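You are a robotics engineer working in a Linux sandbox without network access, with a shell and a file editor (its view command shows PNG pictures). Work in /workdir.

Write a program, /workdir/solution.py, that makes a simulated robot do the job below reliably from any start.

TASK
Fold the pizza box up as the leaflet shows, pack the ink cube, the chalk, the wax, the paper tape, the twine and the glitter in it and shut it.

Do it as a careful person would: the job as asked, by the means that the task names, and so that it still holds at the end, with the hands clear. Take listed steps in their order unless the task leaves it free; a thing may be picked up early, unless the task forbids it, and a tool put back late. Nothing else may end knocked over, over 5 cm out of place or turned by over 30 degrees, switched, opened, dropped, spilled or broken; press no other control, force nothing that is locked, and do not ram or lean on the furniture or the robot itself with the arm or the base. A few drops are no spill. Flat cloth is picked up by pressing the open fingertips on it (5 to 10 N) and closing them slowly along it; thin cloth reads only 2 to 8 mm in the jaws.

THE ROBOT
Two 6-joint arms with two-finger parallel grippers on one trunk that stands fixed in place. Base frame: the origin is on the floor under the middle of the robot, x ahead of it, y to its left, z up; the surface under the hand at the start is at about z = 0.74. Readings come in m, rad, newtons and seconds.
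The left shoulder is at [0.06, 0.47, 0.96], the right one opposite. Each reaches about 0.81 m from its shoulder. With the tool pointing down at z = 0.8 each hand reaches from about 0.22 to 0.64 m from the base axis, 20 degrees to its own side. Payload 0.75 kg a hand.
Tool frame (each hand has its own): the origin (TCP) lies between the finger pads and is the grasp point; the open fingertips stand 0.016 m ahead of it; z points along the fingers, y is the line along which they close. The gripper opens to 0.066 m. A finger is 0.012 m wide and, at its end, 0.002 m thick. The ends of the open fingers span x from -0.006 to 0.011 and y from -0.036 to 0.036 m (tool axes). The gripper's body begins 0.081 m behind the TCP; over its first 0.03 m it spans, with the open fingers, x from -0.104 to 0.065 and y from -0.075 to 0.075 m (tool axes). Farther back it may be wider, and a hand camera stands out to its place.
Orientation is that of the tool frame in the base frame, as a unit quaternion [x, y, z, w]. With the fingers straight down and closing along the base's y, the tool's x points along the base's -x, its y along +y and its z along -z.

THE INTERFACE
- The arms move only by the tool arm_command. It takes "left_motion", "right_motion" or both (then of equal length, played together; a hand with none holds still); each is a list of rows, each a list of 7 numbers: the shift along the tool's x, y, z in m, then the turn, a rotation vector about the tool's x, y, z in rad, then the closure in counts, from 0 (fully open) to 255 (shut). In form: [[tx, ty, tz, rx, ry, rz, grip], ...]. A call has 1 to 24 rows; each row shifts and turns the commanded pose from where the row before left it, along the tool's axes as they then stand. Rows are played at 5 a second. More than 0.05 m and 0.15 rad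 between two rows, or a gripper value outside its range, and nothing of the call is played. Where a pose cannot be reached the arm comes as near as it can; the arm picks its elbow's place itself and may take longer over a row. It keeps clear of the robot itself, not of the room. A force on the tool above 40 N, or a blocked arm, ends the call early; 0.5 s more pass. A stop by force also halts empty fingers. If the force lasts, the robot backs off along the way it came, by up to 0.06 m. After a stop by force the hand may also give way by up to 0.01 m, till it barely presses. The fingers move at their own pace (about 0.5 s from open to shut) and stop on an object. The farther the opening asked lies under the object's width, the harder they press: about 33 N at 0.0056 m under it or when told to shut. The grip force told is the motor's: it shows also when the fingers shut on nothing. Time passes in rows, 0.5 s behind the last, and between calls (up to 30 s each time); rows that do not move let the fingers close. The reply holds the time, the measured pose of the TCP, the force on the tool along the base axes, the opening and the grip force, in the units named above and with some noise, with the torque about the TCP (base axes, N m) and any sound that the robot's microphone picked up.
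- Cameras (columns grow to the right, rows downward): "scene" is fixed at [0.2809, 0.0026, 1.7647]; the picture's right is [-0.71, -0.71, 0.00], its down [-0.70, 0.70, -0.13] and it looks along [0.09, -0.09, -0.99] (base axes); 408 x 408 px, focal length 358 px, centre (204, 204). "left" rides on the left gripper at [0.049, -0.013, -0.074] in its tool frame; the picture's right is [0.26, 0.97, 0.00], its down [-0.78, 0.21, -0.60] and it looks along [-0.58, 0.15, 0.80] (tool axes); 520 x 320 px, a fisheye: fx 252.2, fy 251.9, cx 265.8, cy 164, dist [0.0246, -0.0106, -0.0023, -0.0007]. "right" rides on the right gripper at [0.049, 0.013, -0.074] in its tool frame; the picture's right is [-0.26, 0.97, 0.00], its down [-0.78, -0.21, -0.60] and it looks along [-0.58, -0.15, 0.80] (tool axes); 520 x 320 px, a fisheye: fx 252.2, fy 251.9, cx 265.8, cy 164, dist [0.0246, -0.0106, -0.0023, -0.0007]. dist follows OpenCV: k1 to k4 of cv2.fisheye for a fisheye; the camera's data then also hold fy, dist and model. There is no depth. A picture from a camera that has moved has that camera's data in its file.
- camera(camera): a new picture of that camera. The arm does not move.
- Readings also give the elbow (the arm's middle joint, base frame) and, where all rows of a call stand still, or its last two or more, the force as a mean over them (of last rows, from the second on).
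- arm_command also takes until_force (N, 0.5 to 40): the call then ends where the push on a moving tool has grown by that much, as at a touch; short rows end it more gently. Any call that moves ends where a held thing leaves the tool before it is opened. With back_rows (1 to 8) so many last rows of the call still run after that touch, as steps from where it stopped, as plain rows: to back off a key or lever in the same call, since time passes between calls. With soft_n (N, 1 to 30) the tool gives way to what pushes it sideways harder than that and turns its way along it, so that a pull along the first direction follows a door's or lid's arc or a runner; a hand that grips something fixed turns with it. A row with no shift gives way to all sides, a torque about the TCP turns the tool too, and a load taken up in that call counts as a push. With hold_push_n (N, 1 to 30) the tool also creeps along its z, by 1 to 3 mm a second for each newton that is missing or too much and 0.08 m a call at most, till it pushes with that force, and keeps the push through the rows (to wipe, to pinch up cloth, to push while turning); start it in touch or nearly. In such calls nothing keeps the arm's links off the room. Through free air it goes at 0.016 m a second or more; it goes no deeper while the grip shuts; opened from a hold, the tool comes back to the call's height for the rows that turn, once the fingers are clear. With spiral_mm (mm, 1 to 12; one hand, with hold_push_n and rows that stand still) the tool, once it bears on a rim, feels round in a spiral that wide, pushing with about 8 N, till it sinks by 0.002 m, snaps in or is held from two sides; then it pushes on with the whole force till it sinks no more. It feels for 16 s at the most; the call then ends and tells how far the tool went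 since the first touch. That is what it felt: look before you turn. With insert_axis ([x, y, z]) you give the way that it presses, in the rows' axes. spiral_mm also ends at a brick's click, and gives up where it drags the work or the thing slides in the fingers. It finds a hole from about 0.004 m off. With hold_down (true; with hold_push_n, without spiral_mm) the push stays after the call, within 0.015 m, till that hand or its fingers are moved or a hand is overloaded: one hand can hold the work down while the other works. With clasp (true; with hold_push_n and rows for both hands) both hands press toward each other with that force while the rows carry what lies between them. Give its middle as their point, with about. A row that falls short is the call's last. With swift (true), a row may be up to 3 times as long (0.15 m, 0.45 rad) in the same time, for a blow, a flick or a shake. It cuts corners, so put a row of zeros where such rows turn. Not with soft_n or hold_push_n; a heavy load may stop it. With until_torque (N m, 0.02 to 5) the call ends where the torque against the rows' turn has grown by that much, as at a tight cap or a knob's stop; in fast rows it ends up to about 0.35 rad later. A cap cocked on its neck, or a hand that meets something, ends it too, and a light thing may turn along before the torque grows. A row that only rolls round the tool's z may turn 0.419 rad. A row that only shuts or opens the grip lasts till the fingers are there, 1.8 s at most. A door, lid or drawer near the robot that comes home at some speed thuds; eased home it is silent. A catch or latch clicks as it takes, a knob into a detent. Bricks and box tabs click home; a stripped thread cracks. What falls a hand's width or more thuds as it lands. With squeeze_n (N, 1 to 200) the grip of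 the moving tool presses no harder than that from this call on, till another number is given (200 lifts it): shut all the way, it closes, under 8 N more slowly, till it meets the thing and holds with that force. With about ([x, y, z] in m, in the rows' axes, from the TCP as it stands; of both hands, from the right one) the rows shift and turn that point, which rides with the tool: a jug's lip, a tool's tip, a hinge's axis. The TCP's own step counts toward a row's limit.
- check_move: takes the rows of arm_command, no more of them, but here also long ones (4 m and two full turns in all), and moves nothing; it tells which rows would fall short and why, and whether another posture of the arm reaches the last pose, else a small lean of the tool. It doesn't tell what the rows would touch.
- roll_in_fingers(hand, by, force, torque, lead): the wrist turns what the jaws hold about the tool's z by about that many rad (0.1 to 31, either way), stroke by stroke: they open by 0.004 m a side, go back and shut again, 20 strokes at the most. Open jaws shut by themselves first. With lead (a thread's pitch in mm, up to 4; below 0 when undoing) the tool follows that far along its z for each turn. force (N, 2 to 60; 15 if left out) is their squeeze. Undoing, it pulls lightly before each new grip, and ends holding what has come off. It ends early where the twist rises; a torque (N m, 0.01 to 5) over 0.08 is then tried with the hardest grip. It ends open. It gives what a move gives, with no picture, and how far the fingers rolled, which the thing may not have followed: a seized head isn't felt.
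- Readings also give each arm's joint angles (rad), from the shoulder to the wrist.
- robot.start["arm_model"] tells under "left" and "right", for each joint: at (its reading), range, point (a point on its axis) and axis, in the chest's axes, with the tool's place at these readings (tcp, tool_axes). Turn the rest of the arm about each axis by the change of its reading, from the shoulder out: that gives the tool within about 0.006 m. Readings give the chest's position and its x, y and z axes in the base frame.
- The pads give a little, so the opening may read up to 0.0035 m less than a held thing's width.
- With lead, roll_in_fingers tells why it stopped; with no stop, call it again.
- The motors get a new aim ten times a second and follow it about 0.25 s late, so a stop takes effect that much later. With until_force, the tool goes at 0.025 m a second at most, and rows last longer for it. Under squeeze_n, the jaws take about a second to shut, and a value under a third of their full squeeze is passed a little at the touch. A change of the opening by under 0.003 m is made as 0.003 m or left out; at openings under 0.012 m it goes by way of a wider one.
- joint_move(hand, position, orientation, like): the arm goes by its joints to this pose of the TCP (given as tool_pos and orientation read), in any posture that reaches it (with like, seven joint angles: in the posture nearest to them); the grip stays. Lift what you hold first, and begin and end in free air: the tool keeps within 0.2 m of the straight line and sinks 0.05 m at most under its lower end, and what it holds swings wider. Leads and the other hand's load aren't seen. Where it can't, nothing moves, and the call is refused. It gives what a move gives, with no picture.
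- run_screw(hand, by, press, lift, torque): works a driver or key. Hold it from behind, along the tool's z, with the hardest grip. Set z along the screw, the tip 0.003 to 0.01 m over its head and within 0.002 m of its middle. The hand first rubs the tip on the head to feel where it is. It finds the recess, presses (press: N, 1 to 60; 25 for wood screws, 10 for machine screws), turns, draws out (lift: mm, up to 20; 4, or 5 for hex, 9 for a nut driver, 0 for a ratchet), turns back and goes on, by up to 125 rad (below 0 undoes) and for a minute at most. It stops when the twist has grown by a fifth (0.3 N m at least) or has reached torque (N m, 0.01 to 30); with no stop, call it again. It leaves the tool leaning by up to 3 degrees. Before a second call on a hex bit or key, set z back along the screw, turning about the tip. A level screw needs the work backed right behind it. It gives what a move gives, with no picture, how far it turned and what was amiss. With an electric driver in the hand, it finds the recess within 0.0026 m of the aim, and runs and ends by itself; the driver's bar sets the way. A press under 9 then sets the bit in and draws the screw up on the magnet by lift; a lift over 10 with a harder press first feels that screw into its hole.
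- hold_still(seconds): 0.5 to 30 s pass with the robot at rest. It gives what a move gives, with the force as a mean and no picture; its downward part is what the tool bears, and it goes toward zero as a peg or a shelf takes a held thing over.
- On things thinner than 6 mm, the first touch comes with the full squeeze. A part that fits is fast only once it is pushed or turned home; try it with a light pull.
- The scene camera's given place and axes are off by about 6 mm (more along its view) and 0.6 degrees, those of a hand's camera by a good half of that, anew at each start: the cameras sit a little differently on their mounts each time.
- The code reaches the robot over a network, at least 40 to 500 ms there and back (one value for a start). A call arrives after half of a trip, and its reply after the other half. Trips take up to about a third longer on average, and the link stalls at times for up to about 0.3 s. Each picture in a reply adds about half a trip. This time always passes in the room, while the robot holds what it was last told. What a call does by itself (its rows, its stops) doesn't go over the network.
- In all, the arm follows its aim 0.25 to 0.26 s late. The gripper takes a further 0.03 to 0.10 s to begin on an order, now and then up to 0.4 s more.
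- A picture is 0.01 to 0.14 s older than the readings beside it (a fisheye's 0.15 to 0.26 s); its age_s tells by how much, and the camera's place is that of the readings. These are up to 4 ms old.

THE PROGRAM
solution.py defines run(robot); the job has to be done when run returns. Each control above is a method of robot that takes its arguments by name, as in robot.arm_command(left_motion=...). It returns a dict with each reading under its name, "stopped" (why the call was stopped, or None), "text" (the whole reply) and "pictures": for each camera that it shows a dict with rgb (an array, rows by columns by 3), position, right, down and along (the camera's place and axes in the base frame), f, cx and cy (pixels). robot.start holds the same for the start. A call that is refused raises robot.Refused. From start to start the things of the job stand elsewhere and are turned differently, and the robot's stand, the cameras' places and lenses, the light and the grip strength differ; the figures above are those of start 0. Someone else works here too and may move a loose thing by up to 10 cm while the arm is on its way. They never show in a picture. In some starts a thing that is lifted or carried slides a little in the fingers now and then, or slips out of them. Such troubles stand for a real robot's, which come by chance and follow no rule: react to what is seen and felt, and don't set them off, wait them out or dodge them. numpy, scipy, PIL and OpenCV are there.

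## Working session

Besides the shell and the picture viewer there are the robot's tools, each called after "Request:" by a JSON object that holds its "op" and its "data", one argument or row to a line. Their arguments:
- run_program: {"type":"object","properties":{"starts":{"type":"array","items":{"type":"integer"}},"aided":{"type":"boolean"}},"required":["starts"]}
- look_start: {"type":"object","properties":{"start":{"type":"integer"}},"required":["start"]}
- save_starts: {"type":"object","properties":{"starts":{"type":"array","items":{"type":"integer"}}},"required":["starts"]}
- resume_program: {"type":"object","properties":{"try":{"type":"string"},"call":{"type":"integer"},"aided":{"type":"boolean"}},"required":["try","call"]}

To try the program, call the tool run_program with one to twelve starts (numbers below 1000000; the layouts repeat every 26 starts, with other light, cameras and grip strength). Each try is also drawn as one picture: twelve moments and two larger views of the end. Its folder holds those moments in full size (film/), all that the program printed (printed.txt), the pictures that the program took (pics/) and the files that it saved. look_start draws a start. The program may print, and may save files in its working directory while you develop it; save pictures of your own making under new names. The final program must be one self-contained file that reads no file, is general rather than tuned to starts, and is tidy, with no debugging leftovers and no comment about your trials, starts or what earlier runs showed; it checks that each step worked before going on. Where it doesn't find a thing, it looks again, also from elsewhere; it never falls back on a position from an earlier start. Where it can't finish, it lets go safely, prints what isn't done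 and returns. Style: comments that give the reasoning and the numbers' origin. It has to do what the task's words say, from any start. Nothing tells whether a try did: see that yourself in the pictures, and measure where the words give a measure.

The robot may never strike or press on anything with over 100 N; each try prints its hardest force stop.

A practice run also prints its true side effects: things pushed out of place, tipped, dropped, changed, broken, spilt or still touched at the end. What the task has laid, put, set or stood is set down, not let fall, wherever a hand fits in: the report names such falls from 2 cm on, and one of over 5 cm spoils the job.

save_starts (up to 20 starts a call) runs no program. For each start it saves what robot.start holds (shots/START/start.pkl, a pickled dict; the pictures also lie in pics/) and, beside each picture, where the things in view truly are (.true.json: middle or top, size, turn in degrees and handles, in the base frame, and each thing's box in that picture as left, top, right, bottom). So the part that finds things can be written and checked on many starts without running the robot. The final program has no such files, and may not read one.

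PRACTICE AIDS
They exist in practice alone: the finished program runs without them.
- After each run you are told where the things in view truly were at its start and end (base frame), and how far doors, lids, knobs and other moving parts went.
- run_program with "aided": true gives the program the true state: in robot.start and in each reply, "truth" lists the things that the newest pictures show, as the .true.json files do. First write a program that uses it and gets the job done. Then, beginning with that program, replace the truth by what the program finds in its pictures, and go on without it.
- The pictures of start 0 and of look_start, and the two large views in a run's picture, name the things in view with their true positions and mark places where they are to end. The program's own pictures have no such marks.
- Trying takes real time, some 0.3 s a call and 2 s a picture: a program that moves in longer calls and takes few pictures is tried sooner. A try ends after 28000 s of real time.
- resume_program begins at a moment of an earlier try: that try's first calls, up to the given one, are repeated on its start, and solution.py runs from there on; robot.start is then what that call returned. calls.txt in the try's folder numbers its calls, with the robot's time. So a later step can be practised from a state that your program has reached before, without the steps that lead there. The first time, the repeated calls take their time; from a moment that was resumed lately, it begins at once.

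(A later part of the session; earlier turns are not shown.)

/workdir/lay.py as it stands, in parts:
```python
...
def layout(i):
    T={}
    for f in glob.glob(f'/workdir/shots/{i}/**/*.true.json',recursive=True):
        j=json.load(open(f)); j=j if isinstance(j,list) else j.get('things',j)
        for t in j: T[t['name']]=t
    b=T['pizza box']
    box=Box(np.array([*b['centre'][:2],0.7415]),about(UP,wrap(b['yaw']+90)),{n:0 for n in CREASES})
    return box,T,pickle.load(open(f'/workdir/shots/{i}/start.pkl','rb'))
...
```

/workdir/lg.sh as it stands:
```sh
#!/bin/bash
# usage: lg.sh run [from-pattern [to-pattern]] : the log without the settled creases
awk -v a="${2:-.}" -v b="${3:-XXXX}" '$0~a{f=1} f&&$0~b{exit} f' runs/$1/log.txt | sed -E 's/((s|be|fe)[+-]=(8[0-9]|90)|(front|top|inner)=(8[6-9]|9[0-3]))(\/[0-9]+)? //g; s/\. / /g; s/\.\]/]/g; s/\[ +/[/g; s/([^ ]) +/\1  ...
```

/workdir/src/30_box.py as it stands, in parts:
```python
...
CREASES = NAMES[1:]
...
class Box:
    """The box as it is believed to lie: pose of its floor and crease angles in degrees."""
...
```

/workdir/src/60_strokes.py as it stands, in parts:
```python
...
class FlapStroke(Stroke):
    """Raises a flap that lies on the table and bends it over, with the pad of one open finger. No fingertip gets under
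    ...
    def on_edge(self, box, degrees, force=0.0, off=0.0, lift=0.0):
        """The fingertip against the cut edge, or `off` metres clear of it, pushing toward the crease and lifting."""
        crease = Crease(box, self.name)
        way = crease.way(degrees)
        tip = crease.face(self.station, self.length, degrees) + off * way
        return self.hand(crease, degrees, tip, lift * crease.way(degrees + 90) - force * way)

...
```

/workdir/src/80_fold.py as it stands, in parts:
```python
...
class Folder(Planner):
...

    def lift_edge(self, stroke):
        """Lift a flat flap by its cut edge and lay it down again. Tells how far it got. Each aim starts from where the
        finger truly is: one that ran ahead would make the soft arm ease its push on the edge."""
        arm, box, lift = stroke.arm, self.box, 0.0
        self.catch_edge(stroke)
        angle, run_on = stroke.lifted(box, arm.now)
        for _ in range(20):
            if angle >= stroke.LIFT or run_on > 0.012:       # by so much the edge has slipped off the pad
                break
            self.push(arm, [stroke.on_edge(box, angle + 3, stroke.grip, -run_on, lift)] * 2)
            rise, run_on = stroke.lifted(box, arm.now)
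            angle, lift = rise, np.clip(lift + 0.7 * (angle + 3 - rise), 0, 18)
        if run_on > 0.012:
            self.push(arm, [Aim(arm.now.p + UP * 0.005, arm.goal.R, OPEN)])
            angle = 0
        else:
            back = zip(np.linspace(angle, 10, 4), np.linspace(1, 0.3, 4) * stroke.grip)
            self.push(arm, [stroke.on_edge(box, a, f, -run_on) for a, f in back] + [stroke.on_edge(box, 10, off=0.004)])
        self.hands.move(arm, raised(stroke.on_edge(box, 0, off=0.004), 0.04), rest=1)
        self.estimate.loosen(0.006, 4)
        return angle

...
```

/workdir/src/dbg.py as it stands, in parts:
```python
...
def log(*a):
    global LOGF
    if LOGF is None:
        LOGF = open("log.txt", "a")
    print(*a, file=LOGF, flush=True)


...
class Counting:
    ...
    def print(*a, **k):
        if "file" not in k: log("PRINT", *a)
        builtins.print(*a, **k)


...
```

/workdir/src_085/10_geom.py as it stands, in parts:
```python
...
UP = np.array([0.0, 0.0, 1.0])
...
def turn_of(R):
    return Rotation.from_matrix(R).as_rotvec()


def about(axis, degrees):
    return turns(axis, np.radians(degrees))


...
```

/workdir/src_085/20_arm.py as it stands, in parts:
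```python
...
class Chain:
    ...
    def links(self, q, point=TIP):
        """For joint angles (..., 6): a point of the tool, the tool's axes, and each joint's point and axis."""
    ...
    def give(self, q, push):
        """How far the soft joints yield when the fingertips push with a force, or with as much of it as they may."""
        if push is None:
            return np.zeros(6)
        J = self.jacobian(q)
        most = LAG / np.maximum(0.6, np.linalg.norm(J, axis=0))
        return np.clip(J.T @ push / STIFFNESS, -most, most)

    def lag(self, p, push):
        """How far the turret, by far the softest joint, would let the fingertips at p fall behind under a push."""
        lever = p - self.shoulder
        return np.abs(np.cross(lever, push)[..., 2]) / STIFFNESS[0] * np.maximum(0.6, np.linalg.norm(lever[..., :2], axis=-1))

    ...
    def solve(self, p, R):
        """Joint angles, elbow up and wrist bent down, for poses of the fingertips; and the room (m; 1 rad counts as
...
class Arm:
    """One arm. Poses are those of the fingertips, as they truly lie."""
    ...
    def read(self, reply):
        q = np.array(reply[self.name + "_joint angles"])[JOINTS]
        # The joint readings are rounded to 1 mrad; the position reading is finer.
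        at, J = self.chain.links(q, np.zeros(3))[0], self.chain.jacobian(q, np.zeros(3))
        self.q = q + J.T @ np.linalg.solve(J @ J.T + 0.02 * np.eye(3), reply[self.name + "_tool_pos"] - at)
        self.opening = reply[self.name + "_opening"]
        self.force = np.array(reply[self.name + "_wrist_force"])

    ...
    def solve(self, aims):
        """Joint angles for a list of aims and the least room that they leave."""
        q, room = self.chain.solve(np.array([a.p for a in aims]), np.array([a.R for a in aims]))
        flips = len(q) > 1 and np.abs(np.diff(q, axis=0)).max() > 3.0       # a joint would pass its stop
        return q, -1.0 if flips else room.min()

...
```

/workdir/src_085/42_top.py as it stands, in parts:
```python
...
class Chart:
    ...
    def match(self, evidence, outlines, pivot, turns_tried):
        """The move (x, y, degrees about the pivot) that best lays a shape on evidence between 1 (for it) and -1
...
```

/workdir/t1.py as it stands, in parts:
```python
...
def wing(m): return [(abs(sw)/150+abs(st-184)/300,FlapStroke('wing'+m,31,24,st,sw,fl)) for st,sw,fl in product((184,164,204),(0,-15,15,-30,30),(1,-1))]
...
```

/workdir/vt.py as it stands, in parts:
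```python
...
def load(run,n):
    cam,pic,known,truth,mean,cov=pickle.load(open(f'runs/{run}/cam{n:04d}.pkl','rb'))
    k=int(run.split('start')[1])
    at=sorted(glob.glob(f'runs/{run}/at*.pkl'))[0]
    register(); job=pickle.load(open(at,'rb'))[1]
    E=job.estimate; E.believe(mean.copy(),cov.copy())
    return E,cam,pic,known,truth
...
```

```bash
cd /workdir && for s in 0 2 3 15 23 7 1; do echo "--- $s"; ./lg.sh 086_start$s "raise the front" "roll the" | grep -B4 "lifted" | grep -v "^--" | sed -E 's/ o 66( l [^|]*| r [^|]*)?\|/ |/; s/lift_edge//' | awk 'NR%5!=4' | cut -c1-120 | head -12; done
```

```text
--- 0
 [198]  r [-109 -18 39] lag [2 -3 2] F [-8 -7 -6] | front=10 top=18 inner=14 [-4.7 -1.3 -0.4]
 [199]  r [-104 -18 43] lag [4 -3 3] F [-6 -6 -5] | front=9 top=29 inner=14 [-4.7 -1.3 -0.4]
 [200]  r [-121 -16 18] lag [1 -1 -1] F [6 8 -6] | top=15 [-3.7 -1.3 -0.4]
[201] lifted 28 top=15 be-=85
--- 2
 [212]  l [-108 14 38] lag [2 -1 2] F [-9 7 -4] | front=7 top=22 inner=14 [-0.7 0.4 0.2]
 [213]  l [-101 15 44] lag [6 -0 4] F [-6 5 -4] | front=4 top=38 inner=14 [-0.7 0.4 0.2]
 [214]  l [-122 15 18] lag [1 -0 -1] F [6 -9 -6] | top=16 [-0.7 0.4 0.2]
[215] lifted 28 top=16 be-=87
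--- 3
 [204]  l [-110 -3 31] lag [2 -3 3] F [-12 12 -3] | front=4 top=18 inner=14 [-2.4 1.7 -0.1]
 [205]  l [-100 -3 41] lag [10 -3 9] F [-8 8 -0] | top=43 inner=15 [-2.4 1.7 -0.1]
 [206]  l [-122 -1 18] lag [0 -1 -0] F [5 -9 -6] | top=15 [-2.4 1.7 -0.1]
[207] lifted 25 top=15 be-=85
--- 15
 [222]  l [-109 -5 35] lag [3 0 4] F [-11 8 -3] | front=5 top=20 inner=14 [-1.5 5.9 1.2]
 [223]  l [-101 -3 42] lag [8 2 6] F [-7 4 -3] | front=10 top=32 inner=14 [-1.5 5.9 1.2]
 [224]  l [-121 -8 21] lag [1 -3 1] F [7 -14 -5] | top=15 [-1.5 5.9 1.2]
[225] lifted 25 top=15 be-=86
--- 23
 [216]  l [-111 -7 34] lag [2 -2 4] F [-10 6 -4] | front=7 top=14 inner=14 [0.5 -0.9 -0.1]
 [217]  l [-104 -6 41] lag [6 -1 6] F [-9 4 -2] | front=7 top=29 inner=14 [0.5 -0.9 -0.1]
 [218]  l [-121 -4 19] lag [1 1 -1] F [7 -12 -6] | top=12 [0.5 -0.9 -0.1]
[219] lifted 25 top=12 be-=86
--- 7
 [227]  r [-101 -12 38] lag [9 3 9] F [-7 -3 -1] | top=38 inner=16 [-9 6.9 1.4]
 [228]  r [-90 -15 40] lag [11 -0 4] F [-10 -10 4] | front=5 top=51 inner=14 [-9 6.9 1.4]
 [229]  r [-91 -15 43] lag [-1 0 -2] F [-7 -11 1] | front=11 top=46 inner=11 [-9 6.9 1.4]
[230] lifted 0 top=23 inner=3 be-=85
 [254] catch_edge r [-108 -18 11] lag [11 -3 5] F [-2 1 -4] | top=31 inner=6 [-7.4 8.1 1.2]
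 [255]  r [-98 -17 21] lag [10 -2 9] F [-14 -15 11] | top=45 inner=11 [-7.4 8.1 0.2]
 [256]  r [-96 -17 27] lag [2 0 0] F [-2 -3 -6] | front=10 top=39 inner=8 [-7.4 7.1 1.2]
[257] lifted 0 top=23 inner=3 be-=85
--- 1
 [270]  r [-104 1 39] lag [4 1 4] F [-15 -15 6] | front=4 top=32 inner=14 [0.8 1.2 -0.6]
 [271]  r [-98 1 42] lag [6 1 4] F [-14 -14 3] | front=8 top=39 inner=13 [0.8 1.2 -0.6]
 [272]  r [-101 -0 44] lag [-4 -1 -3] F [-11 -13 1] | front=12 top=32 inner=8 [0.8 1.2 -0.6]
[273] lifted 0 top=16 be-=87
 [299]  r [-109 -3 17] lag [2 -3 3] F [-10 -12 -2] | top=28 inner=6 [0.6 1.9 -0.5]
 [300]  r [-103 -3 24] lag [6 -3 5] F [-7 -6 -4] | front=5 top=33 inner=9 [0.6 1.9 -0.5]
 [301]  r [-104 -3 31] lag [-1 0 2] F [-4 -5 -4] | front=11 top=28 inner=6 [0.6 1.9 -0.5]
[302] lifted 0 top=16 be-=86
 [327]  r [-111 -0 15] lag [2 -0 3] F [-5 -4 -1] | top=26 inner=5 [1.2 1.5 -0.4]
 [328]  r [-105 -1 21] lag [5 -1 4] F [-6 -4 -3] | front=2 top=32 inner=8 [1.2 1.5 -0.4]
 [329]  r [-108 -0 25] lag [-2 0 -1] F [-2 -4 -6] | front=7 top=26 inner=6 [1.2 1.5 -0.4]
[330] lifted 0 top=16 be-=86
```

```bash
cd /workdir && sed -n 1,20p src/20_arm.py; sed -n 52,167p src/20_arm.py; sed -n 39,104p src/50_hands.py
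```

```text
# ---------------------------------------------------------------- arms

TIP = np.array([3.5, 0.0, 16.0]) * MM    # middle of the fingertips' edge in the tool frame
OPEN = 0.066
JOINTS = [0, 1, 3, 4, 5, 6]              # the third of the seven readings is a joint that does not exist
# The servo stops short of its aim by its friction and hangs below it by the arm's weight. Both were fitted to steps
# in free air: rad, and rad for each N m of weight, with three masses (kg) at the elbow, the wrist and the gripper.
MASSES = np.array([0.6, 0.8, 1.0])
FRICTION = np.array([2.4, 2.5, 4.0, 3.4, 4.0, 3.3]) * 1e-3
FRICTION_BY_WEIGHT = np.array([0.0, 1.2, 0.8, 0.0, 0.0, 0.0]) * 1e-3
SAG_BY_WEIGHT = np.array([0.0, 2.1, 1.65, 0.0, 0.0, 0.0]) * 1e-3
STIFFNESS = np.array([74.0, 265.0, 285.0, 51.0, 130.0, 15.0])   # N m/rad, from pushes on the table
LAG = 0.074                              # m; an arm that is 0.085 m behind its command counts as blocked

# Where the middle of the fingertips is to be, the tool's axes, the opening, and the force (N) to push with there.
Aim = namedtuple("Aim", "p R width push", defaults=[None])


    def jacobian(self, q, point=TIP):
        p, _, points, axes = self.links(q, point)
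        return np.cross(axes, p - points).T

    def give(self, q, push):
        """How far the soft joints yield when the fingertips push with a force, or with as much of it as they may."""
        if push is None:
            return np.zeros(6)
        J = self.jacobian(q)
        most = LAG / np.maximum(0.6, np.linalg.norm(J, axis=0))
        return np.clip(J.T @ push / STIFFNESS, -most, most)

    def lag(self, p, push):
        """How far the turret, by far the softest joint, would let the fingertips at p fall behind under a push."""
        lever = p - self.shoulder
        return np.abs(np.cross(lever, push)[..., 2]) / STIFFNESS[0] * np.maximum(0.6, np.linalg.norm(lever[..., :2], axis=-1))

    def weight(self, q):
        """The torque of the arm's own weight on each joint."""
        p, R, points, axes = self.links(q)
        masses = np.array([points[2], points[4], p - 0.14 * R[:, 2]])
        carried = np.arange(6) < np.array([[2], [4], [6]])
        return -9.8 * MASSES @ (np.cross(axes, masses[:, None] - points)[..., 2] * carried)

    def solve(self, p, R):
        """Joint angles, elbow up and wrist bent down, for poses of the fingertips; and the room (m; 1 rad counts as
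        0.1 m) that is left to the arm's reach, its joint limits and the straight wrist."""
        wrist = p + R @ self.wrist_in_tool - self.shoulder
        ahead, aside = wrist @ self.ahead, wrist @ np.cross(self.axes[0], self.ahead)
        target = np.hypot(ahead, aside) + 1j * (wrist @ self.down)
        a, b = abs(self.upper), abs(self.fore)
        bend = np.arccos(np.clip((abs(target) ** 2 - a * a - b * b) / (2 * a * b), -1, 1))
        q1, q3 = np.arctan2(aside, ahead), bend - np.angle(self.fore / self.upper)
        q2 = np.angle(target / (self.upper + self.fore * np.exp(1j * q3)))
        arm = turns(self.axes[0], q1) @ turns(self.axes[1], q2 + q3)
        basis = np.array([np.cross(self.axes[4], self.axes[3]), self.axes[4], self.axes[3]])
        M = basis @ np.swapaxes(arm, -1, -2) @ R @ self.tool.T @ basis.T
        q = np.stack([q1, q2, q3, np.arctan2(M[..., 1, 2], M[..., 0, 2]), np.arccos(np.clip(M[..., 2, 2], -1, 1)),
                      np.arctan2(M[..., 2, 1], -M[..., 2, 0]) * np.sign(self.axes[5] @ self.axes[3])], -1)
        limits = np.minimum(np.minimum(q - self.low, self.high - q).min(-1) - 0.12, q[..., 4] - 0.2)
        return q, np.minimum(self.span - abs(target), 0.1 * limits)


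class Arm:
    """One arm. Poses are those of the fingertips, as they truly lie."""

    def __init__(self, name, start):
        self.name = name
        self.side, self.mark = (1, "+") if name == "left" else (-1, "-")
        self.chain = Chain(start["arm_model"][name], start["chest position"], start["chest axes"])
        self.offset = np.zeros(6)              # true joint angles minus their readings
        self.width = OPEN
        self.read(start)
        self.restart(self.q)

    def restart(self, q):
        self.wanted = q.copy()                 # the readings that the last aim asks for
        self.way = np.zeros(6)                 # which way each joint last moved
        self.command = self.drive(None)        # joint angles of the pose that the robot was last told
        self.in_step = False                   # whether those are known exactly

    def drive(self, push):
        """The command that holds the wanted angles against weight and friction and pushes with a force."""
        weight = self.chain.weight(self.wanted)
        command = self.wanted - SAG_BY_WEIGHT * weight + self.way * (FRICTION + FRICTION_BY_WEIGHT * np.abs(weight))
        return command + self.chain.give(self.wanted, push)

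    def read(self, reply):
        q = np.array(reply[self.name + "_joint angles"])[JOINTS]
        # The joint readings are rounded to 1 mrad; the position reading is finer.
        at, J = self.chain.links(q, np.zeros(3))[0], self.chain.jacobian(q, np.zeros(3))
        self.q = q + J.T @ np.linalg.solve(J @ J.T + 0.02 * np.eye(3), reply[self.name + "_tool_pos"] - at)
        self.opening = reply[self.name + "_opening"]
        self.force = np.array(reply[self.name + "_wrist_force"])

    @property
    def now(self):
        return Aim(*self.chain.links(self.q + self.offset)[:2], self.opening)

    @property
    def goal(self):
        return Aim(*self.chain.links(self.wanted + self.offset)[:2], self.width)

    def solve(self, aims):
        """Joint angles for a list of aims and the least room that they leave."""
        q, room = self.chain.solve(np.array([a.p for a in aims]), np.array([a.R for a in aims]))
        flips = len(q) > 1 and np.abs(np.diff(q, axis=0)).max() > 3.0       # a joint would pass its stop
        return q, -1.0 if flips else room.min()

    def commands(self, aims):
        """Joint commands and openings that make the soft joints follow the aims and push as they ask. The fingers
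        obey about one row sooner than the arm, so they are told one row later."""
        if aims[0].p is None:                  # stay, and only change the push
            return [(self.drive(aim.push), self.width) for aim in aims]
        postures, room = self.solve(aims)
        if room < -0.007:
            raise Failed(f"the {self.name} hand cannot reach {np.round(aims[-1].p, 3)}")
        there, out = self.wanted, []
        for q, aim in zip(postures, aims):
            self.wanted = q - self.offset
            moves = np.abs(self.wanted - there) > 0.001
            self.way = np.where(moves, np.sign(self.wanted - there), self.way)
            there = np.where(moves, self.wanted, there)
            out.append((self.drive(aim.push), self.width))
            self.width = aim.width
        return out if out[-1][1] == self.width else out + [(out[-1][0], self.width)]

    def step(self, command):
        """The shift and turn, in the tool's axes, from the last command to this one."""
        p, R, _, _ = self.chain.links(np.array([self.command, command]), np.zeros(3))
        return R[0].T @ (p[1] - p[0]), turn_of(R[0].T @ R[1])

    def row(self, command, width):
        shift, rotation = self.step(command)
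        self.command = command
        return [*map(float, shift), *map(float, rotation), int(round(255 * np.clip(1 - width / OPEN, 0, 1)))]
class Hands:
    """Both arms and the robot that moves them."""

    def __init__(self, robot):
        self.robot = robot
        self.arms = {name: Arm(name, robot.start) for name in ("left", "right")}
        self.left, self.right = self.arms["left"], self.arms["right"]
        self.heard = ""

    def other(self, arm):
        return self.right if arm is self.left else self.left

    def take(self, reply):
        for arm in self.arms.values():
            arm.read(reply)
        self.heard += reply.get("heard") or ""
        return reply

    def jump(self, arm, aim):
        """Go to an aim in free air by the robot's own planner. This also sets the command to a known pose."""
        arm.restart(arm.solve([aim])[0][0] - arm.offset)
        at, axes, _, _ = arm.chain.links(arm.command, np.zeros(3))
        self.take(self.robot.joint_move(hand=arm.name, position=at.tolist(),
                                        orientation=Rotation.from_matrix(axes).as_quat().tolist(),
                                        like=np.insert(arm.command, 2, 0.0).tolist()))
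        arm.in_step = True

    def follow(self, paths, rest=0, **options):
        """Play a list of aims for one or both arms together, one a row, then `rest` rows that stand still."""
        commands = {arm: arm.commands(aims) for arm, aims in paths.items()}
        rows = {arm: [] for arm in paths}
        for i in range(max(map(len, commands.values())) + rest):
            due = {arm: c[min(i, len(c) - 1)] for arm, c in commands.items()}
            sizes = [np.linalg.norm(arm.step(q), axis=1) / [0.045, 0.135] for arm, (q, _) in due.items()]
            for left in range(int(np.max(sizes)) + 1, 0, -1):
                for arm, (q, width) in due.items():
                    rows[arm].append(arm.row(arm.command + (q - arm.command) / left, width))
        for i in range(0, max(map(len, rows.values())), 24):
            motions = {arm.name + "_motion": r[i:i + 24] for arm, r in rows.items()}
            reply = self.take(self.robot.arm_command(**motions, **options))
            for arm in paths:
                arm.in_step &= f"{arm.name} hand out of reach" not in reply["text"]
            if reply["stopped"]:
                # The robot has dropped both commands and starts anew from about where the hands are.
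                for arm in self.arms.values():
                    arm.restart(arm.q)
                raise (Slipped if "left the tool" in reply["stopped"] else Failed)(reply["stopped"].split(";")[0])
        return reply

    def rub(self, paths, rest=0, **options):
        """Play aims along which card may come between the pads and leave them again. The robot takes that for a slip
        and ends the call, so the calls are kept short."""
        count = max(map(len, paths.values()))
        for i in range(0, count, 4):
            with suppress(Slipped):
                self.follow({arm: aims[i:i + 4] for arm, aims in paths.items()}, rest * (i + 4 >= count), **options)

    def move(self, arm, *aims, step=0.03, **options):
        """Go straight from aim to aim."""
        return self.follow({arm: through([arm.goal, *aims], step)}, **options)

    def wait(self, seconds):
        self.take(self.robot.hold_still(seconds=seconds))

    def picture(self, camera):
        return self.robot.camera(camera=camera)["pictures"][camera]
```

```bash
cd /workdir && ./lg.sh 086_start7 "right wing" | cut -c1-170 | grep -A12 "plan wing" | grep -v "travel\|hold\|look" | head -12;  ./lg.sh 086_start7 "right wing" | cut -c1-170 | grep -B5 "!!" | head -14; grep -h "plan side\|plan wing\|plan flap\|lifted\|!!" runs/086_start{0,1,2,3,7,12,15,19,23}/log.txt | grep -v heard | sed -E 's/ up= / /; s/\[array.*//; s/ (s|fe|be)[+-]=[89][0-9]//g; s/ (front|top|inner)=[89][0-9]//g; s/\. / /g' | cut -c1-90 | awk '/plan/{printf "\n%s",$0;next}{printf " || %s",substr($0,1,48)}' | grep -v "^$" | cut -c1-150
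```

```text
[345] plan wing- right 0.52 st=164 sw=0 flip=1 up= end=167 [299 -37 5] [array([164., 32., 4])] 3.3s
 [355] catch_edge r [162 -78 4] lag [-2 3 -0] F [8 -15 -4] o 66 l [162 29 1] lag [-0 -1 -2] F [7 4 28] o 0 | [-8 6.1 0.2]
 [356] lift_edge r [162 -77 4] lag [-2 0 -0] F [-13 -33 7] o 66 l [162 29 1] lag [-0 -0 -2] F [2 7 30] o 0 | [-8 6.1 0.2]
 [357] lift_edge r [163 -77 4] lag [-2 0 -0] F [-16 -35 4] o 66 l [162 29 1] lag [-0 0 -2] F [5 8 30] o 0 | [-8 6.1 0.2]
 [358] lift_edge r [163 -76 4] lag [-1 1 -0] F [1 -21 2] o 66 l [163 30 1] lag [0 1 -2] F [5 9 31] o 0 | [-8 6.1 0.2]
 [359] lift_edge r [163 -76 4] lag [-1 0 -0] F [-11 -31 1] o 66 l [162 30 1] lag [-0 1 -1] F [8 3 27] o 0 | [-8 6.1 0.2]
 [360] lift_edge r [165 -75 5] lag [1 1 1] F [-4 -26 -1] o 66 l [163 31 1] lag [1 2 -1] F [6 7 29] o 0 | [-9 6.1 -0.8]
--
[376] plan wing- right 0.55 st=164 sw=0 flip=1 up= end=167 [301 -36 7] [array([164., 32., 4])] 0.3s
 [388] catch_edge r [161 -77 5] lag [-3 4 0] F [11 -12 -4] o 66 l [163 32 1] lag [-0 1 -2] F [11 -1 28] o 0 | [-7.5 6.2 0.7]
 [389] lift_edge r [162 -76 5] lag [-3 0 -0] F [-4 -23 4] o 66 l [162 32 1] lag [-0 1 -2] F [6 6 31] o 0 | [-7.5 5.2 0.7]
 [390] lift_edge r [162 -76 5] lag [-3 0 -0] F [-15 -34 3] o 66 l [162 32 1] lag [-0 1 -2] F [6 6 29] o 0 | [-7.5 5.2 0.7]
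 [356] lift_edge r [162 -77 4] lag [-2 0 -0] F [-13 -33 7] o 66 l [162 29 1] lag [-0 -0 -2] F [2 7 30] o 0 | [-8 6.1 0.2]
 [357] lift_edge r [163 -77 4] lag [-2 0 -0] F [-16 -35 4] o 66 l [162 29 1] lag [-0 0 -2] F [5 8 30] o 0 | [-8 6.1 0.2]
 [358] lift_edge r [163 -76 4] lag [-1 1 -0] F [1 -21 2] o 66 l [163 30 1] lag [0 1 -2] F [5 9 31] o 0 | [-8 6.1 0.2]
 [359] lift_edge r [163 -76 4] lag [-1 0 -0] F [-11 -31 1] o 66 l [162 30 1] lag [-0 1 -1] F [8 3 27] o 0 | [-8 6.1 0.2]
 [360] lift_edge r [165 -75 5] lag [1 1 1] F [-4 -26 -1] o 66 l [163 31 1] lag [1 2 -1] F [6 7 29] o 0 | [-9 6.1 -0.8]
 !! call 361 arm_command stopped: stopped in row 2 (right hand): the arm was blocked; the commanded pose is now the measured one
--
 [389] lift_edge r [162 -76 5] lag [-3 0 -0] F [-4 -23 4] o 66 l [162 32 1] lag [-0 1 -2] F [6 6 31] o 0 | [-7.5 5.2 0.7]
 [390] lift_edge r [162 -76 5] lag [-3 0 -0] F [-15 -34 3] o 66 l [162 32 1] lag [-0 1 -2] F [6 6 29] o 0 | [-7.5 5.2 0.7]
 [391] lift_edge r [162 -76 5] lag [-2 0 -0] F [-6 -26 2] o 66 l [162 32 1] lag [-0 1 -2] F [4 7 29] o 0 | [-7.5 5.2 0.7]
 [392] lift_edge r [162 -76 5] lag [-2 0 -0] F [-11 -32 1] o 66 l [162 33 1] lag [-0 2 -2] F [2 7 30] o 0 | [-7.5 5.2 -0.3]
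 [393] lift_edge r [162 -75 5] lag [-2 0 0] F [-5 -26 0] o 66 l [162 33 1] lag [-0 2 -1] F [6 7 30] o 0 | [-7.5 5.2 -0.3]
 !! call 394 arm_command stopped: stopped in row 2 (right hand): the arm was blocked; the commanded pose is now the measured one
--
[26] plan side- right 0.60 st=0 sw=0 flip=1 end=147 [354 -16  -4.]  || [51] lifted 39 s-=26
[61] plan side+ left 1.57 st=0 sw=0 flip=1 end=147 [354 -12  -3.]  || [86] lifted 22 s+=6 fe-=-30 be-=-30 || [201] lifted 28 top=15
[275] plan wing- right 0.49 st=184 sw=0 flip=1 end=167 [293 -41   2.]  || [297] lifted 35 w-=27
[317] plan wing+ left 0.86 st=184 sw=-30 flip=1 end=167 [307  -6  -6.]  || [346] lifted 23 w+=20 w-=96
[365] plan flap right 1.38 st=-50 sw=30 flip=-1 end=112 [307 -13  -7.]  || [381] lifted 0 w+=96 w-=96
[393] plan flap right 1.32 st=-50 sw=30 flip=-1 end=112 [304  -8  -7.]  || [417] lifted 23 flap=7 w+=96 w-=91
[26] plan side+ left 0.86 st=0 sw=0 flip=1 end=147 [377  51  18.]  || [50] lifted 33 s+=14
[70] plan side- right 1.31 st=0 sw=0 flip=1 end=147 [380  64   2.]  || [97] lifted 0 be+=-14 s-=28
[138] plan side- right 1.32 st=0 sw=0 flip=1 end=147 [381  67   2.]  || [273] lifted 0 top=16 || [302] lifted 0 top=16 || [330] lifted 0 top=16 || [35
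[26] plan side- right 0.67 st=0 sw=0 flip=1 end=147 [353  36  -7.]  || [49] lifted 23 s-=26
[69] plan side+ left 1.69 st=0 sw=0 flip=1 end=147 [310  38   1.]  || [95] lifted 25 s+=8 be-=-19 || [215] lifted 28 top=16
[284] plan wing- right 0.56 st=164 sw=0 flip=1 end=167 [282  -3  -0.]  || [308] lifted 60 w-=24
[317] plan wing+ left 1.56 st=184 sw=-15 flip=1 end=167 [283  -1   0.]  ||    !! call 339 left hand out of reach, approache || [350] lifted 0 w-=98
[364] plan wing+ left 0.87 st=184 sw=-30 flip=1 end=167 [309 -14  -4.]  || [391] lifted 22 w+=8 w-=96
[420] plan flap left 0.64 st=0 sw=-30 flip=1 end=112 [299  18  18.]  || [443] lifted 24 flap=6 w+=96 w-=96
[26] plan side- right 0.63 st=0 sw=0 flip=1 end=147 [342 -81  -6.]  || [51] lifted 22 s-=7
[61] plan side+ left 1.43 st=0 sw=0 flip=1 end=147 [343 -77  -5.]  || [86] lifted 23 s+=22 fe-=-12 be-=-12 || [207] lifted 25 top=15
[281] plan wing- right 0.63 st=164 sw=0 flip=1 end=167 [299 -36  -4.]  || [305] lifted 50 w-=23
[314] plan wing+ left 0.91 st=184 sw=-30 flip=1 end=167 [300 -37  -3.]  ||    !! call 326 arm_command stopped: stopped in r
[340] plan wing+ left 0.93 st=164 sw=-30 flip=1 end=167 [300 -40  -3.]  || [369] lifted 22 w+=21 w-=97
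[387] plan flap right 0.60 st=0 sw=30 flip=1 end=112 [289 -42 -11.]  || [409] lifted 35 w+=97 w-=96
[445] plan flap right 0.74 st=0 sw=30 flip=1 end=112 [276 -71  -6.]  || [467] lifted 24 flap=9 w+=97 w-=96
[26] plan side- right 1.25 st=0 sw=0 flip=-1 end=147 [307 -60  37.]  || [47] lifted 25 s-=9
[67] plan side+ left 1.44 st=0 sw=0 flip=1 end=147 [324 -77  -2.]  || [92] lifted 0 s+=31 fe-=-11 be-=-11
[104] plan side+ left 1.64 st=-25 sw=0 flip=1 end=147 [323 -83  -2.]  || [230] lifted 0 top=23 inner=3 || [257] lifted 0 top=23 inner=3
[345] plan wing- right 0.52 st=164 sw=0 flip=1 end=167 [299 -37   5.]  ||    !! call 361 arm_command stopped: stopped in r
[376] plan wing- right 0.55 st=164 sw=0 flip=1 end=167 [301 -36   7.]  ||    !! call 394 arm_command stopped: stopped in r
[410] plan wing- right 0.57 st=184 sw=15 flip=1 end=167 [301 -35   7.]  ||    !! call 430 arm_command stopped: stopped in r
[446] plan wing- right 0.57 st=184 sw=15 flip=1 end=167 [303 -36   9.]  ||    !! call 467 arm_command stopped: stopped in r
[482] plan wing- right 0.59 st=184 sw=15 flip=1 end=167 [306 -37  11.]  ||    !! call 503 arm_command stopped: stopped in r
[26] plan side- right 0.72 st=0 sw=0 flip=1 end=147 [365  54  -7.]  || [57] lifted 16 s-=4
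[70] plan side- right 0.72 st=0 sw=0 flip=1 end=147 [366  59  -7.]  || [93] lifted 51 s-=33
[113] plan side+ left 1.38 st=0 sw=0 flip=1 end=147 [323 -15   9.]  || [137] lifted 28 s+=11 fe-=-13 || [259] lifted 0 top=17 || [288] lifted 0 top=18
[27] plan side+ left 0.68 st=0 sw=-30 flip=1 end=147 [ 377 -111  -18.]  || [52] lifted 24 s+=22
[73] plan side- right 1.59 st=0 sw=0 flip=1 end=147 [ 317 -113   -4.]  || [99] lifted 24 fe+=-12 be+=-12 s-=9 || [225] lifted 25 top=15
[302] plan wing+ left 0.75 st=164 sw=-30 flip=1 end=167 [277 -54  -5.]  || [328] lifted 0 w+=30
[341] plan wing+ left 0.72 st=164 sw=-30 flip=1 end=167 [280 -53  -6.] 
[357] plan wing- right 1.69 st=164 sw=0 flip=1 end=167 [280 -53  -6.]  || [383] lifted 23 w+=97 w-=27
[392] plan flap right 0.85 st=-25 sw=30 flip=1 end=112 [281 -51  -5.]  || [415] lifted 28 flap=8 w+=97 w-=97
[26] plan side+ left 0.92 st=0 sw=0 flip=1 end=147 [337 -91  16.]  || [52] lifted 90 s+=24
[72] plan side+ left 0.92 st=0 sw=0 flip=1 end=147 [336 -93  16.] 
[99] plan side- right 1.29 st=0 sw=0 flip=1 end=147 [321 -17  -7.]  || [124] lifted 24 fe+=-9 s-=10 ||    !! call 182 right hand out of reach, approac
[28] plan side- right 1.70 st=25 sw=0 flip=-1 end=147 [ 365 -169   18.]  || [52] lifted 25 s-=9
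[73] plan side+ left 1.30 st=0 sw=0 flip=1 end=147 [337 -65   2.]  || [103] lifted 19 s+=6 fe-=-12 be-=-12 || [219] lifted 25 top=12
[294] plan wing- right 0.49 st=184 sw=0 flip=1 end=167 [281 -40  -0.]  || [318] lifted 90 w-=24
[339] plan wing- right 0.48 st=184 sw=0 flip=1 end=167 [283 -42   1.] 
[357] plan wing+ left 0.89 st=184 sw=-30 flip=1 end=167 [284 -42   1.]  || [389] lifted 0 w+=27 w-=95
[401] plan wing+ left 0.99 st=184 sw=-30 flip=1 end=167 [283 -39  -0.] 
[416] plan flap right 1.26 st=-50 sw=30 flip=-1 end=112 [282 -41   0.]  || [436] lifted 23 flap=9 w+=97 w-=95
```

```bash
cd /workdir && cat > t16.py <<'EOF'
from lay import *
import re
np.set_printoptions(precision=3,suppress=True,linewidth=200)
for s in (0,1,2,3,5,7,12,15,19,23):
    box0,T,st=layout(s); arms={n:Arm(n,st) for n in ("left","right")}
    L=open(f'runs/086_start{s}/log.txt').read().split('\n'); seen=set()
    for i,l in enumerate(L):
        m=re.match(r'\[\d+\] plan (side.|wing.|flap) (\w+) \S+ st=(\S+) sw=(\S+) flip=(\S+) up= end=(\d+) \[(.*?)\]',l)
        if not m: continue
        name,an,sta,sw,fl,end,pose=m.groups(); x,y,yaw=map(float,pose.split())
        out=next((k for k in L[i+1:] if 'lifted' in k or 'stopped' in k or ' plan ' in k or k.startswith('==')),'')
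        if 'lifted' not in out and 'stopped' not in out: continue
        key=(name,'stopped' in out)
        if key in seen: continue
        seen.add(key)
        arm=arms[an]; S=FlapStroke(arm,name,int(end),int(sta),int(sw),int(fl))
        box=Box(np.array([x/1000,y/1000,0.7415]),about(UP,yaw),dict.fromkeys(CREASES,0))
        a=S.on_edge(box,6,S.grip,0,10); q=arm.solve([a])[0][0]; g=arm.chain.give(q,a.push)
        p,R,_,_=arm.chain.links(np.array([q,q+g]),np.zeros(3))
        if np.linalg.norm(p[1]-p[0])>0.055 or 'stopped' in out:
            print(s,name,'cart %.0f rot %.2f lag %.0f'%(np.linalg.norm(p[1]-p[0])*1000,np.linalg.norm(turn_of(R[0].T@R[1])),1000*arm.chain.lag(a.p,a.push)),g,'STOP' if 'stopped' in out else '')
EOF
export OMP_NUM_THREADS=1 OPENBLAS_NUM_THREADS=1; python3 t16.py; grep -n "^41\|^ *41 " runs/086_start5/calls.txt | cut -c1-300
```

```text
0 wing- cart 82 rot 0.13 lag 72 [ 0.121 -0.026 -0.023  0.063 -0.02  -0.005] 
0 wing+ cart 87 rot 0.15 lag 82 [ 0.122 -0.029 -0.027  0.015 -0.034  0.005] 
0 flap cart 81 rot 0.13 lag 75 [ 0.121 -0.005  0.01   0.036  0.032  0.005] 
1 side- cart 63 rot 0.11 lag 52 [ 0.087 -0.028 -0.027  0.045 -0.024 -0.004] 
2 wing- cart 74 rot 0.12 lag 65 [ 0.108 -0.028 -0.026  0.056 -0.023 -0.005] 
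2 wing+ cart 79 rot 0.13 lag 69 [ 0.115 -0.029 -0.028  0.035 -0.03   0.005] 
2 flap cart 81 rot 0.12 lag 85 [ 0.123 -0.007  0.007  0.038  0.029  0.005] 
3 side+ cart 62 rot 0.10 lag 51 [ 0.084 -0.028 -0.027  0.047 -0.024  0.005] 
3 wing- cart 69 rot 0.12 lag 62 [ 0.104 -0.027 -0.026  0.054 -0.023 -0.005] 
3 wing+ cart 88 rot 0.16 lag 78 [ 0.12  -0.03  -0.028  0.011 -0.035  0.005] STOP
3 wing+ cart 87 rot 0.16 lag 73 [ 0.121 -0.03  -0.029  0.007 -0.036  0.005] 
3 flap cart 80 rot 0.13 lag 79 [ 0.123 -0.005  0.01   0.032  0.031 -0.005] 
5 side- cart 74 rot 0.10 lag 74 [ 0.123 -0.018 -0.012  0.068 -0.003  0.004] STOP
7 side- cart 62 rot 0.09 lag 68 [ 0.114 -0.016 -0.01   0.062 -0.001  0.004] 
7 wing- cart 83 rot 0.13 lag 74 [ 0.123 -0.026 -0.023  0.064 -0.019 -0.005] STOP
15 side+ cart 86 rot 0.15 lag 75 [ 0.122 -0.028 -0.026  0.013 -0.032  0.004] 
15 wing+ cart 87 rot 0.16 lag 72 [ 0.12  -0.031 -0.029  0.007 -0.036  0.005] 
15 wing- cart 61 rot 0.11 lag 57 [ 0.095 -0.026 -0.028  0.049 -0.023 -0.005] 
15 flap cart 75 rot 0.13 lag 70 [ 0.116 -0.004  0.012  0.027  0.033 -0.005] 
23 wing- cart 75 rot 0.12 lag 68 [ 0.113 -0.026 -0.025  0.059 -0.021 -0.005] 
23 wing+ cart 82 rot 0.16 lag 68 [ 0.113 -0.031 -0.03   0.003 -0.036  0.005] 
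23 flap cart 71 rot 0.12 lag 64 [ 0.107 -0.003  0.012  0.029  0.033  0.005] 
41:41 106.2 s arm_command
```

```bash
cd /workdir && ./lg.sh 086_start3 "left wing" | cut -c1-150 | grep -B4 "!!" | head -6; echo ---19; ./lg.sh 086_start19 "right front ear" | cut -c1-200 | head -16; echo ---1;  ./lg.sh 086_start1 "right side" "ear in" | grep -v "^ " | cut -c1-150 | sed -n 6,24p
```

```text
 [321] travel l [185 81 45] lag [-4 -4 -1] F [-9 12 4] o 66 | w-=97 [-2.8 0.7 0.1]
[323] look l True 0.95 err [-2.4 0.4 0.1] w-=97/97 0.1s
 [324] catch_edge l [185 79 6] lag [-4 -2 -1] F [5 14 -3] o 66 r [204 -12 6] lag [0 -0 -1] F [17 0 27] o 0 | w-=97 [-2.4 0.4 0.1]
 [325] lift_edge l [185 78 6] lag [-4 -1 -1] F [-12 33 8] o 66 r [204 -13 6] lag [-0 -1 -1] F [9 -4 28] o 0 | w-=97 [-2.4 1.4 0.1]
 !! call 326 arm_command stopped: stopped in row 2 (left hand): the force on the tool passed its limit at 40 N (the readings are from after the stop);
---19
== [168] t=384 cpu=42 fold the right front ear in
 [169] let_go r [-25 -50 56] lag [-1 -0 0] F [4 9 -7] o 0 | fe-=-9 [-7.2 2 -0.1]
[169] plan front ear- right 1.05 st=0 sw=0 flip=-1 up=78 end=151 [321 -17 -6] [array([25., 5., 4])] 0.5s
 [173] travel l [24 46 49] lag [-1 1 -0] F [9 -8 -8] o 0 | [-7.2 2 -0.1]
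[174] look l True 0.84 err [-7.8 2 -0.2] 0.1s
 [175] hold l [22 4 3] lag [-3 -1 -1] F [-4 4 11] o 0 | be-=-9 [-7.8 3 -0.2]
 [176] hold l [22 4 3] lag [0 -0 -1] F [8 -9 22] o 0 | be-=-9 [-7.8 3 -0.2]
 [178] travel r [-101 -97 64] lag [-1 -0 1] F [-3 -6 3] o 66 | fe-=-9 be-=-9 [-7.8 2 -0.2]
[180] look r True 0.85 err [-7.9 1.3 -0 ] fe-=-9/-9 be-=-9/-8 0.2s
 [181] fold_ear r [-102 -98 22] lag [-1 -1 -0] F [3 3 3] o 2 | s-=77 fe-=-10 [-7.9 1.3 -0 ]
 !! call 182 right hand out of reach, approached as far as the arm can: row 4 (row 4: the arm would meet the robot's body; short by 0.005 m and 0.122 rad)
 [182] fold_ear r [-102 -91 24] lag [-67 -17 -4] F [-3 -7 -0] o 2 | [-7.9 1.3 -0 ]
 !! call 184 right hand out of reach, approached as far as the arm can: row 11 (row 11: the arm would meet the robot's body; short by 0.007 m and 0.052 rad)
 [184] fold_ear r [-87 -115 13] lag [-21 -63 -12] F [2 6 3] o 3 | fe-=-50 be-=-9 [-7.9 1.3 -0 ]
 [185] fold_ear r [-95 -140 67] lag [-30 -88 -8] F [4 8 -6] o 66 | fe-=-23 be-=-9 [-7.9 1.3 -0 ]
[186] look r ['front ear-'] False 0.93 err [-7.9 1.3 -0 ] fe-=-23/-9 be-=-9/-8 0.3s
---1
[73] look l True 0.69 err [0.9 1.5 -0.3] fe+=-14/-6 be+=-14/-14 0.2s
[79] look r True 0.81 err [1.1 1.2 -0.2] be+=-14/-14 0.2s
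[97] lifted 0 be+=-14 s-=28
PRINT fold the right side up: its edge slipped off the finger
[97] WITHDRAW 
[108] survey [381 70 2] 0.90 [1.3 5.1 -1.4] boards 2 leaflet [[774.0, -151.0], [690.0, 376.0]] ink c:0.82/2 chalk:0.74/5 wax:0.34/150 paper:0.72/2 twi
[110] look r ['side-'] False 0.83 err [1.2 5.1 -1.4] s-=28/3 0.4s
[112] look r ['side-'] False 0.85 err [1.2 5.1 -1.4] s-=28/3 0.4s
[115] look r ['side-'] False 0.85 err [1.2 5.1 -1.4] s-=28/3 0.4s
PRINT fold the right side up: the side- is not to be made out
[115] WITHDRAW 
[121] survey [381 70 2] 0.90 [1.2 5.3 -1.5] boards 2 leaflet [[774.0, -150.0], [690.0, 379.0]] ink c:0.83/2 chalk:0.75/5 wax:0.33/154 paper:0.73/2 twi
[123] look r ['side-'] False 0.80 err [1.2 5.3 -1.5] s-=28/6 0.4s
[125] look r ['side-'] False 0.84 err [1.2 5.3 -1.5] s-=28/6 0.4s
[128] look r ['side-'] False 0.86 err [1.2 5.3 -1.5] s-=28/6 0.4s
PRINT fold the right side up: the side- is not to be made out
[128] WITHDRAW 
[134] survey [381 67 2] 0.96 [1.1 2.1 -0.7] boards 2 leaflet [[774.0, -151.0], [690.0, 379.0]] ink c:0.82/2 chalk:0.75/3 wax:0.33/154 paper:0.72/2 twi
[136] look r ['side-'] False 0.86 err [1.1 2.1 -0.7] s-=28/21 0.4s
```

```bash
cd /workdir && echo ---23; ./lg.sh 086_start23 "pack the wax" | grep -v "^ " | cut -c1-150 | head -12; echo ---3;  ./lg.sh 086_start3 "pack the wax" "see that" | grep -v "^ .*\(travel\|withdraw\)" | sed -E 's/ (back|w[+-]|flap)=[0-9\/]+//g' | cut -c1-150 | head -64
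```

```text
---23
== [513] t=1178 cpu=109 pack the wax
[513] errand left (34, 0) via 1 lean 0 jaws -168 -> 180 0.1s
[516] sight wax False 0.69 [538 172 748] 102 local [182 198 8] err [1 0] -78 0
[519] sight wax True 0.79 [540 171 748] 102 local [185 197 8] err [3 -1] -78 0
[519] errand left (34, 0) via 1 lean 0 jaws -168 -> 180 0.2s
[522] sight wax False 0.79 [540 171 748] 102 local [185 197 8] err [3 -1] -78 0
[525] sight wax True 0.77 [540 171 748] 104 local [184 197 8] err [3 -1] -78 0
[525] errand left (34, 0) via 1 lean 0 jaws -167 -> 180 0.1s
[528] sight wax False 0.77 [540 171 748] 104 local [184 197 8] err [3 -1] -78 0
[531] sight wax True 0.78 [540 171 748] 104 local [184 197 8] err [3 -1] -78 0
[531] errand left (34, 0) via 1 lean 0 jaws -167 -> 180 0.1s
[534] sight wax False 0.78 [540 171 748] 104 local [184 197 8] err [3 -1] -78 0
---3
== [554] t=1226 cpu=106 pack the wax
[554] errand left (-22, 0) via 0 lean 0 jaws 132 -> 180 0.1s
[556] sight wax True 0.84 [487 156 748] 42 local [131 204 8] err [-3 1] -138 0
 [557] pick l [131 205 12] lag [0 1 1] F [2 -1 4] o 52 | [-2.1 -0.8 0.1]
 [558] pick l [130 205 11] lag [-1 2 0] F [0 -0 4] o 23 | [-2.1 -0.8 0.1]
 [559] pack l [-25 1 51] lag [-3 1 -0] F [-6 14 1] o 23 | [-2.1 -0.8 0.1]
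[560] look l True 0.80 err [-1.6 -0.8 -0.1] 0.2s
 [561] set_down l [-23 1 7] lag [-1 1 3] F [-3 6 8] o 23 | [-1.6 -0.8 -0.1]
 [562] set_down l [-24 2 4] lag [-2 2 -0] F [-3 8 6] o 31 | [-1.6 0.2 -0.1]
 [563] set_down l [-22 1 54] lag [0 1 0] F [-0 1 -7] o 32 | [-1.6 0.2 -0.1]
 [564] set_down l [-21 -0 64] lag [0 -0 -0] F [1 -1 -7] o 66 | [-1.6 0.2 -0.1]
[565] look l True 1.00 err [-1.5 1.1 0.1] 0.2s
[566] sight wax False 0.00 [288 -2 743] 42 local [-21 -0 3] err [-0 -2] -105 0
[570] sight wax True 0.76 [387 69 740] 69 local [57 93 0] err [99 69] -105 0
PRINT pack the wax: not as it should be yet
[570] WITHDRAW 
[576] survey [309 -7 -15] 0.97 [-1.2 0.7 0.1] boards 2 leaflet [[636.0, -244.0], [721.0, 240.0]] ink c:0.73/3 chalk:0.83/2 wax:0.67/5 paper:0.56/2 twi
== [576] t=1272 cpu=111 pack the paper tape
[576] errand right (-22, -50) via 0 lean 0 jaws 150 -> 150 0.9s
[578] sight paper tape True 0.93 [488 -285 748] 0 local [244 -222 8] err [-2 0] 105 0
 [579] pick r [243 -223 9] lag [-1 -1 -2] F [-2 -1 3] o 62 | [-1.2 0.7 0.1]
 [580] pick r [244 -224 8] lag [-0 -2 -3] F [1 -0 5] o 33 | [-1.2 0.7 0.1]
 [581] pack r [-21 -48 52] lag [1 2 1] F [-5 -10 2] o 33 | [-1.2 0.7 0.1]
[582] look r True 0.83 err [-2.4 0.5 0.1] 0.1s
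 [583] set_down r [-22 -51 3] lag [0 -1 -1] F [1 -0 3] o 33 | [-2.4 0.5 0.1]
 [584] set_down r [-22 -51 3] lag [0 -1 -1] F [0 1 4] o 41 | [-2.4 0.5 0.1]
 [585] set_down r [-22 -50 55] lag [-0 0 1] F [2 1 -8] o 41 | [-2.4 0.5 0.1]
 [586] set_down r [-22 -49 66] lag [0 1 2] F [0 2 -7] o 66 | [-2.4 0.5 0.1]
[587] look r True 0.87 err [-2.2 0.8 0 ] 0.2s
[588] sight paper tape True 0.93 [276 -50 743] 0 local [-20 -50 3] err [-2 1] 90 0
== [588] t=1299 cpu=112 pack the twine
[588] errand right (34, -50) via 1 lean 0 jaws -150 -> -135 0.9s
[590] sight twine True 0.75 [417 -310 748] 0 local [183 -265 8] err [-2 1] 110 0
 [591] pick r [183 -266 10] lag [0 -1 -1] F [-1 -2 4] o 62 | [-2.1 0.8 0 ]
 [592] pick r [183 -266 9] lag [-0 -1 -2] F [1 0 4] o 33 | [-2.1 0.8 0 ]
 [593] pack r [36 -51 52] lag [2 -1 1] F [-7 -9 2] o 33 | [-2.1 0.8 0 ]
[594] look r True 0.95 err [-2.4 0.7 0.2] 0.2s
 [595] set_down r [36 -51 5] lag [2 -1 1] F [1 1 4] o 33 | [-2.4 0.7 0.2]
 [596] set_down r [35 -51 4] lag [1 -1 0] F [-1 -3 3] o 41 | [-1.4 1.7 0.2]
 [597] set_down r [37 -51 54] lag [3 -1 -0] F [1 1 -8] o 41 | [-1.4 3.7 1.2]
 [598] set_down r [37 -50 64] lag [3 0 0] F [1 1 -8] o 66 | [-1.4 3.7 1.2]
[599] look r True 0.99 err [-2.3 0.4 0.6] 0.2s
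[600] sight twine True 0.92 [328 -68 743] 0 local [36 -50 3] err [-2 1] 110 0
== [600] t=1326 cpu=114 pack the glitter
[600] errand right (34, 0) via 0 lean 0 jaws 150 -> 180 0.3s
[602] sight glitter True 0.82 [344 -339 748] 0 local [124 -307 8] err [-3 -0] 115 0
 [603] pick r [135 -304 19] lag [11 3 8] F [2 -1 16] o 63 | back=-23 lid=-8 [-75.3 164.4 48.6]
 [604] pick r [127 -309 10] lag [3 -2 -1] F [3 -1 6] o 24 | back=-2 [-73.3 157.4 55.6]
PRINT pack the glitter: the fingers did not get it
[604] WITHDRAW 
[609] watch: MOVED [427 -237 -83] [6.8 -56.4 0.3]
PRINT pack the glitter: the box is not to be seen
[610] WITHDRAW 
[611] watch: MOVED [419 -180 -84] [-1.2 0.5 -0.5]
[612] survey [419 -180 -83] 0.79 [-1.1 0.5 -0.4] boards 1 leaflet [[636.0, -242.0], [721.0, 240.0]] ink c:0.73/7 chalk:0.83/19 wax:0.72/8 paper:0.93/1
[612] errand right (34, 0) via 1 lean 30 jaws 90 -> 180 0.1s
[614] sight glitter True 0.83 [365 -375 740] 0 local [187 -76 0] err [18 0] 114 85
[614] slide [419 -180 -83] by [-120 105 56] bow 0
[618] look r True 0.69 err [-1.4 0.4 -0.2] back=-3/27 0.1s
 [619] slide r [3 -88 25] lag [3 -1 -1] F [-1 -3 2] o 30 | back=-3 [-1.4 0.4 -0.2]
 [620] slide r [2 -88 25] lag [2 -1 -1] F [0 1 6] o 2 | back=-3 [-1.4 0.4 -0.2]
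 [621] slide r [-44 -154 24] lag [2 1 -1] F [-3 -7 2] o 2 | back=-3 [116.6 -102.6 -55.2]
 [622] slide r [1 -88 24] lag [1 -1 -1] F [-3 -6 3] o 30 | [-3.1 2.5 0.6]
 [623] slide r [1 -88 75] lag [1 -1 -1] F [1 1 -7] o 66 | [-3.1 2.5 0.6]
```

```bash
cd /workdir && ./lg.sh 086_start3 "^.599. look" "604. WITH" | cut -c1-190; sed -n 600,604p runs/086_start3/calls.txt; ls runs/086_start3/cam060*; cat > pics.py <<'EOF'
import pickle,sys,cv2,numpy as np
from lay import *
ims=[]
for a in sys.argv[1:]:
    run,n=a.split(':'); cam,pic,*_=pickle.load(open(f'runs/{run}/cam{int(n):04d}.pkl','rb'))
    im=pic['rgb'][...,::-1]
    im=cv2.resize(im,(320,320)) if cam=='scene' else im[::-1,::-1]
    im=np.pad(im,((0,0),(0,520-im.shape[1]),(0,0))).copy(); cv2.putText(im,a,(3,14),0,0.5,(0,0,255),1); ims.append(im)
while len(ims)%3: ims.append(ims[0]*0)
cv2.imwrite('v/a.png',np.vstack([np.hstack(ims[i:i+3]) for i in range(0,len(ims),3)]))
EOF
python3 pics.py 086_start3:566 086_start3:570 086_start3:602 086_start23:516 086_start23:519 086_start1:110
```

```text
[599] look r True 0.99 err [-2.3 0.4 0.6] back=40/41 w-=90/92 0.2s
[600] sight twine True 0.92 [328 -68 743] 0 local [36 -50 3] err [-2 1] 110 0
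== [600] t=1326 cpu=114 pack the glitter
[600] errand right (34, 0) via 0 lean 0 jaws 150 -> 180 0.3s
 [601] travel r [121 -300 70] lag [0 1 -1] F [9 5 -4] o 66 | back=29 lid=-3 flap=59 w-=81 [-44.3 171.4 38.6]
[602] sight glitter True 0.82 [344 -339 748] 0 local [124 -307 8] err [-3 -0] 115 0
 [603] pick r [135 -304 19] lag [11 3 8] F [2 -1 16] o 63 | back=-23 lid=-8 flap=58 w-=78 [-75.3 164.4 48.6]
 [604] pick r [127 -309 10] lag [3 -2 -1] F [3 -1 6] o 24 | back=-2 flap=58 w+=97 w-=87 [-73.3 157.4 55.6]
PRINT pack the glitter: the fingers did not get it
600 1326.4 s camera
601 1331.0 s arm_command
602 1331.1 s camera
603 1334.1 s arm_command
604 1338.9 s arm_command
runs/086_start3/cam0600.pkl
runs/086_start3/cam0602.pkl
runs/086_start3/cam0609.pkl
```

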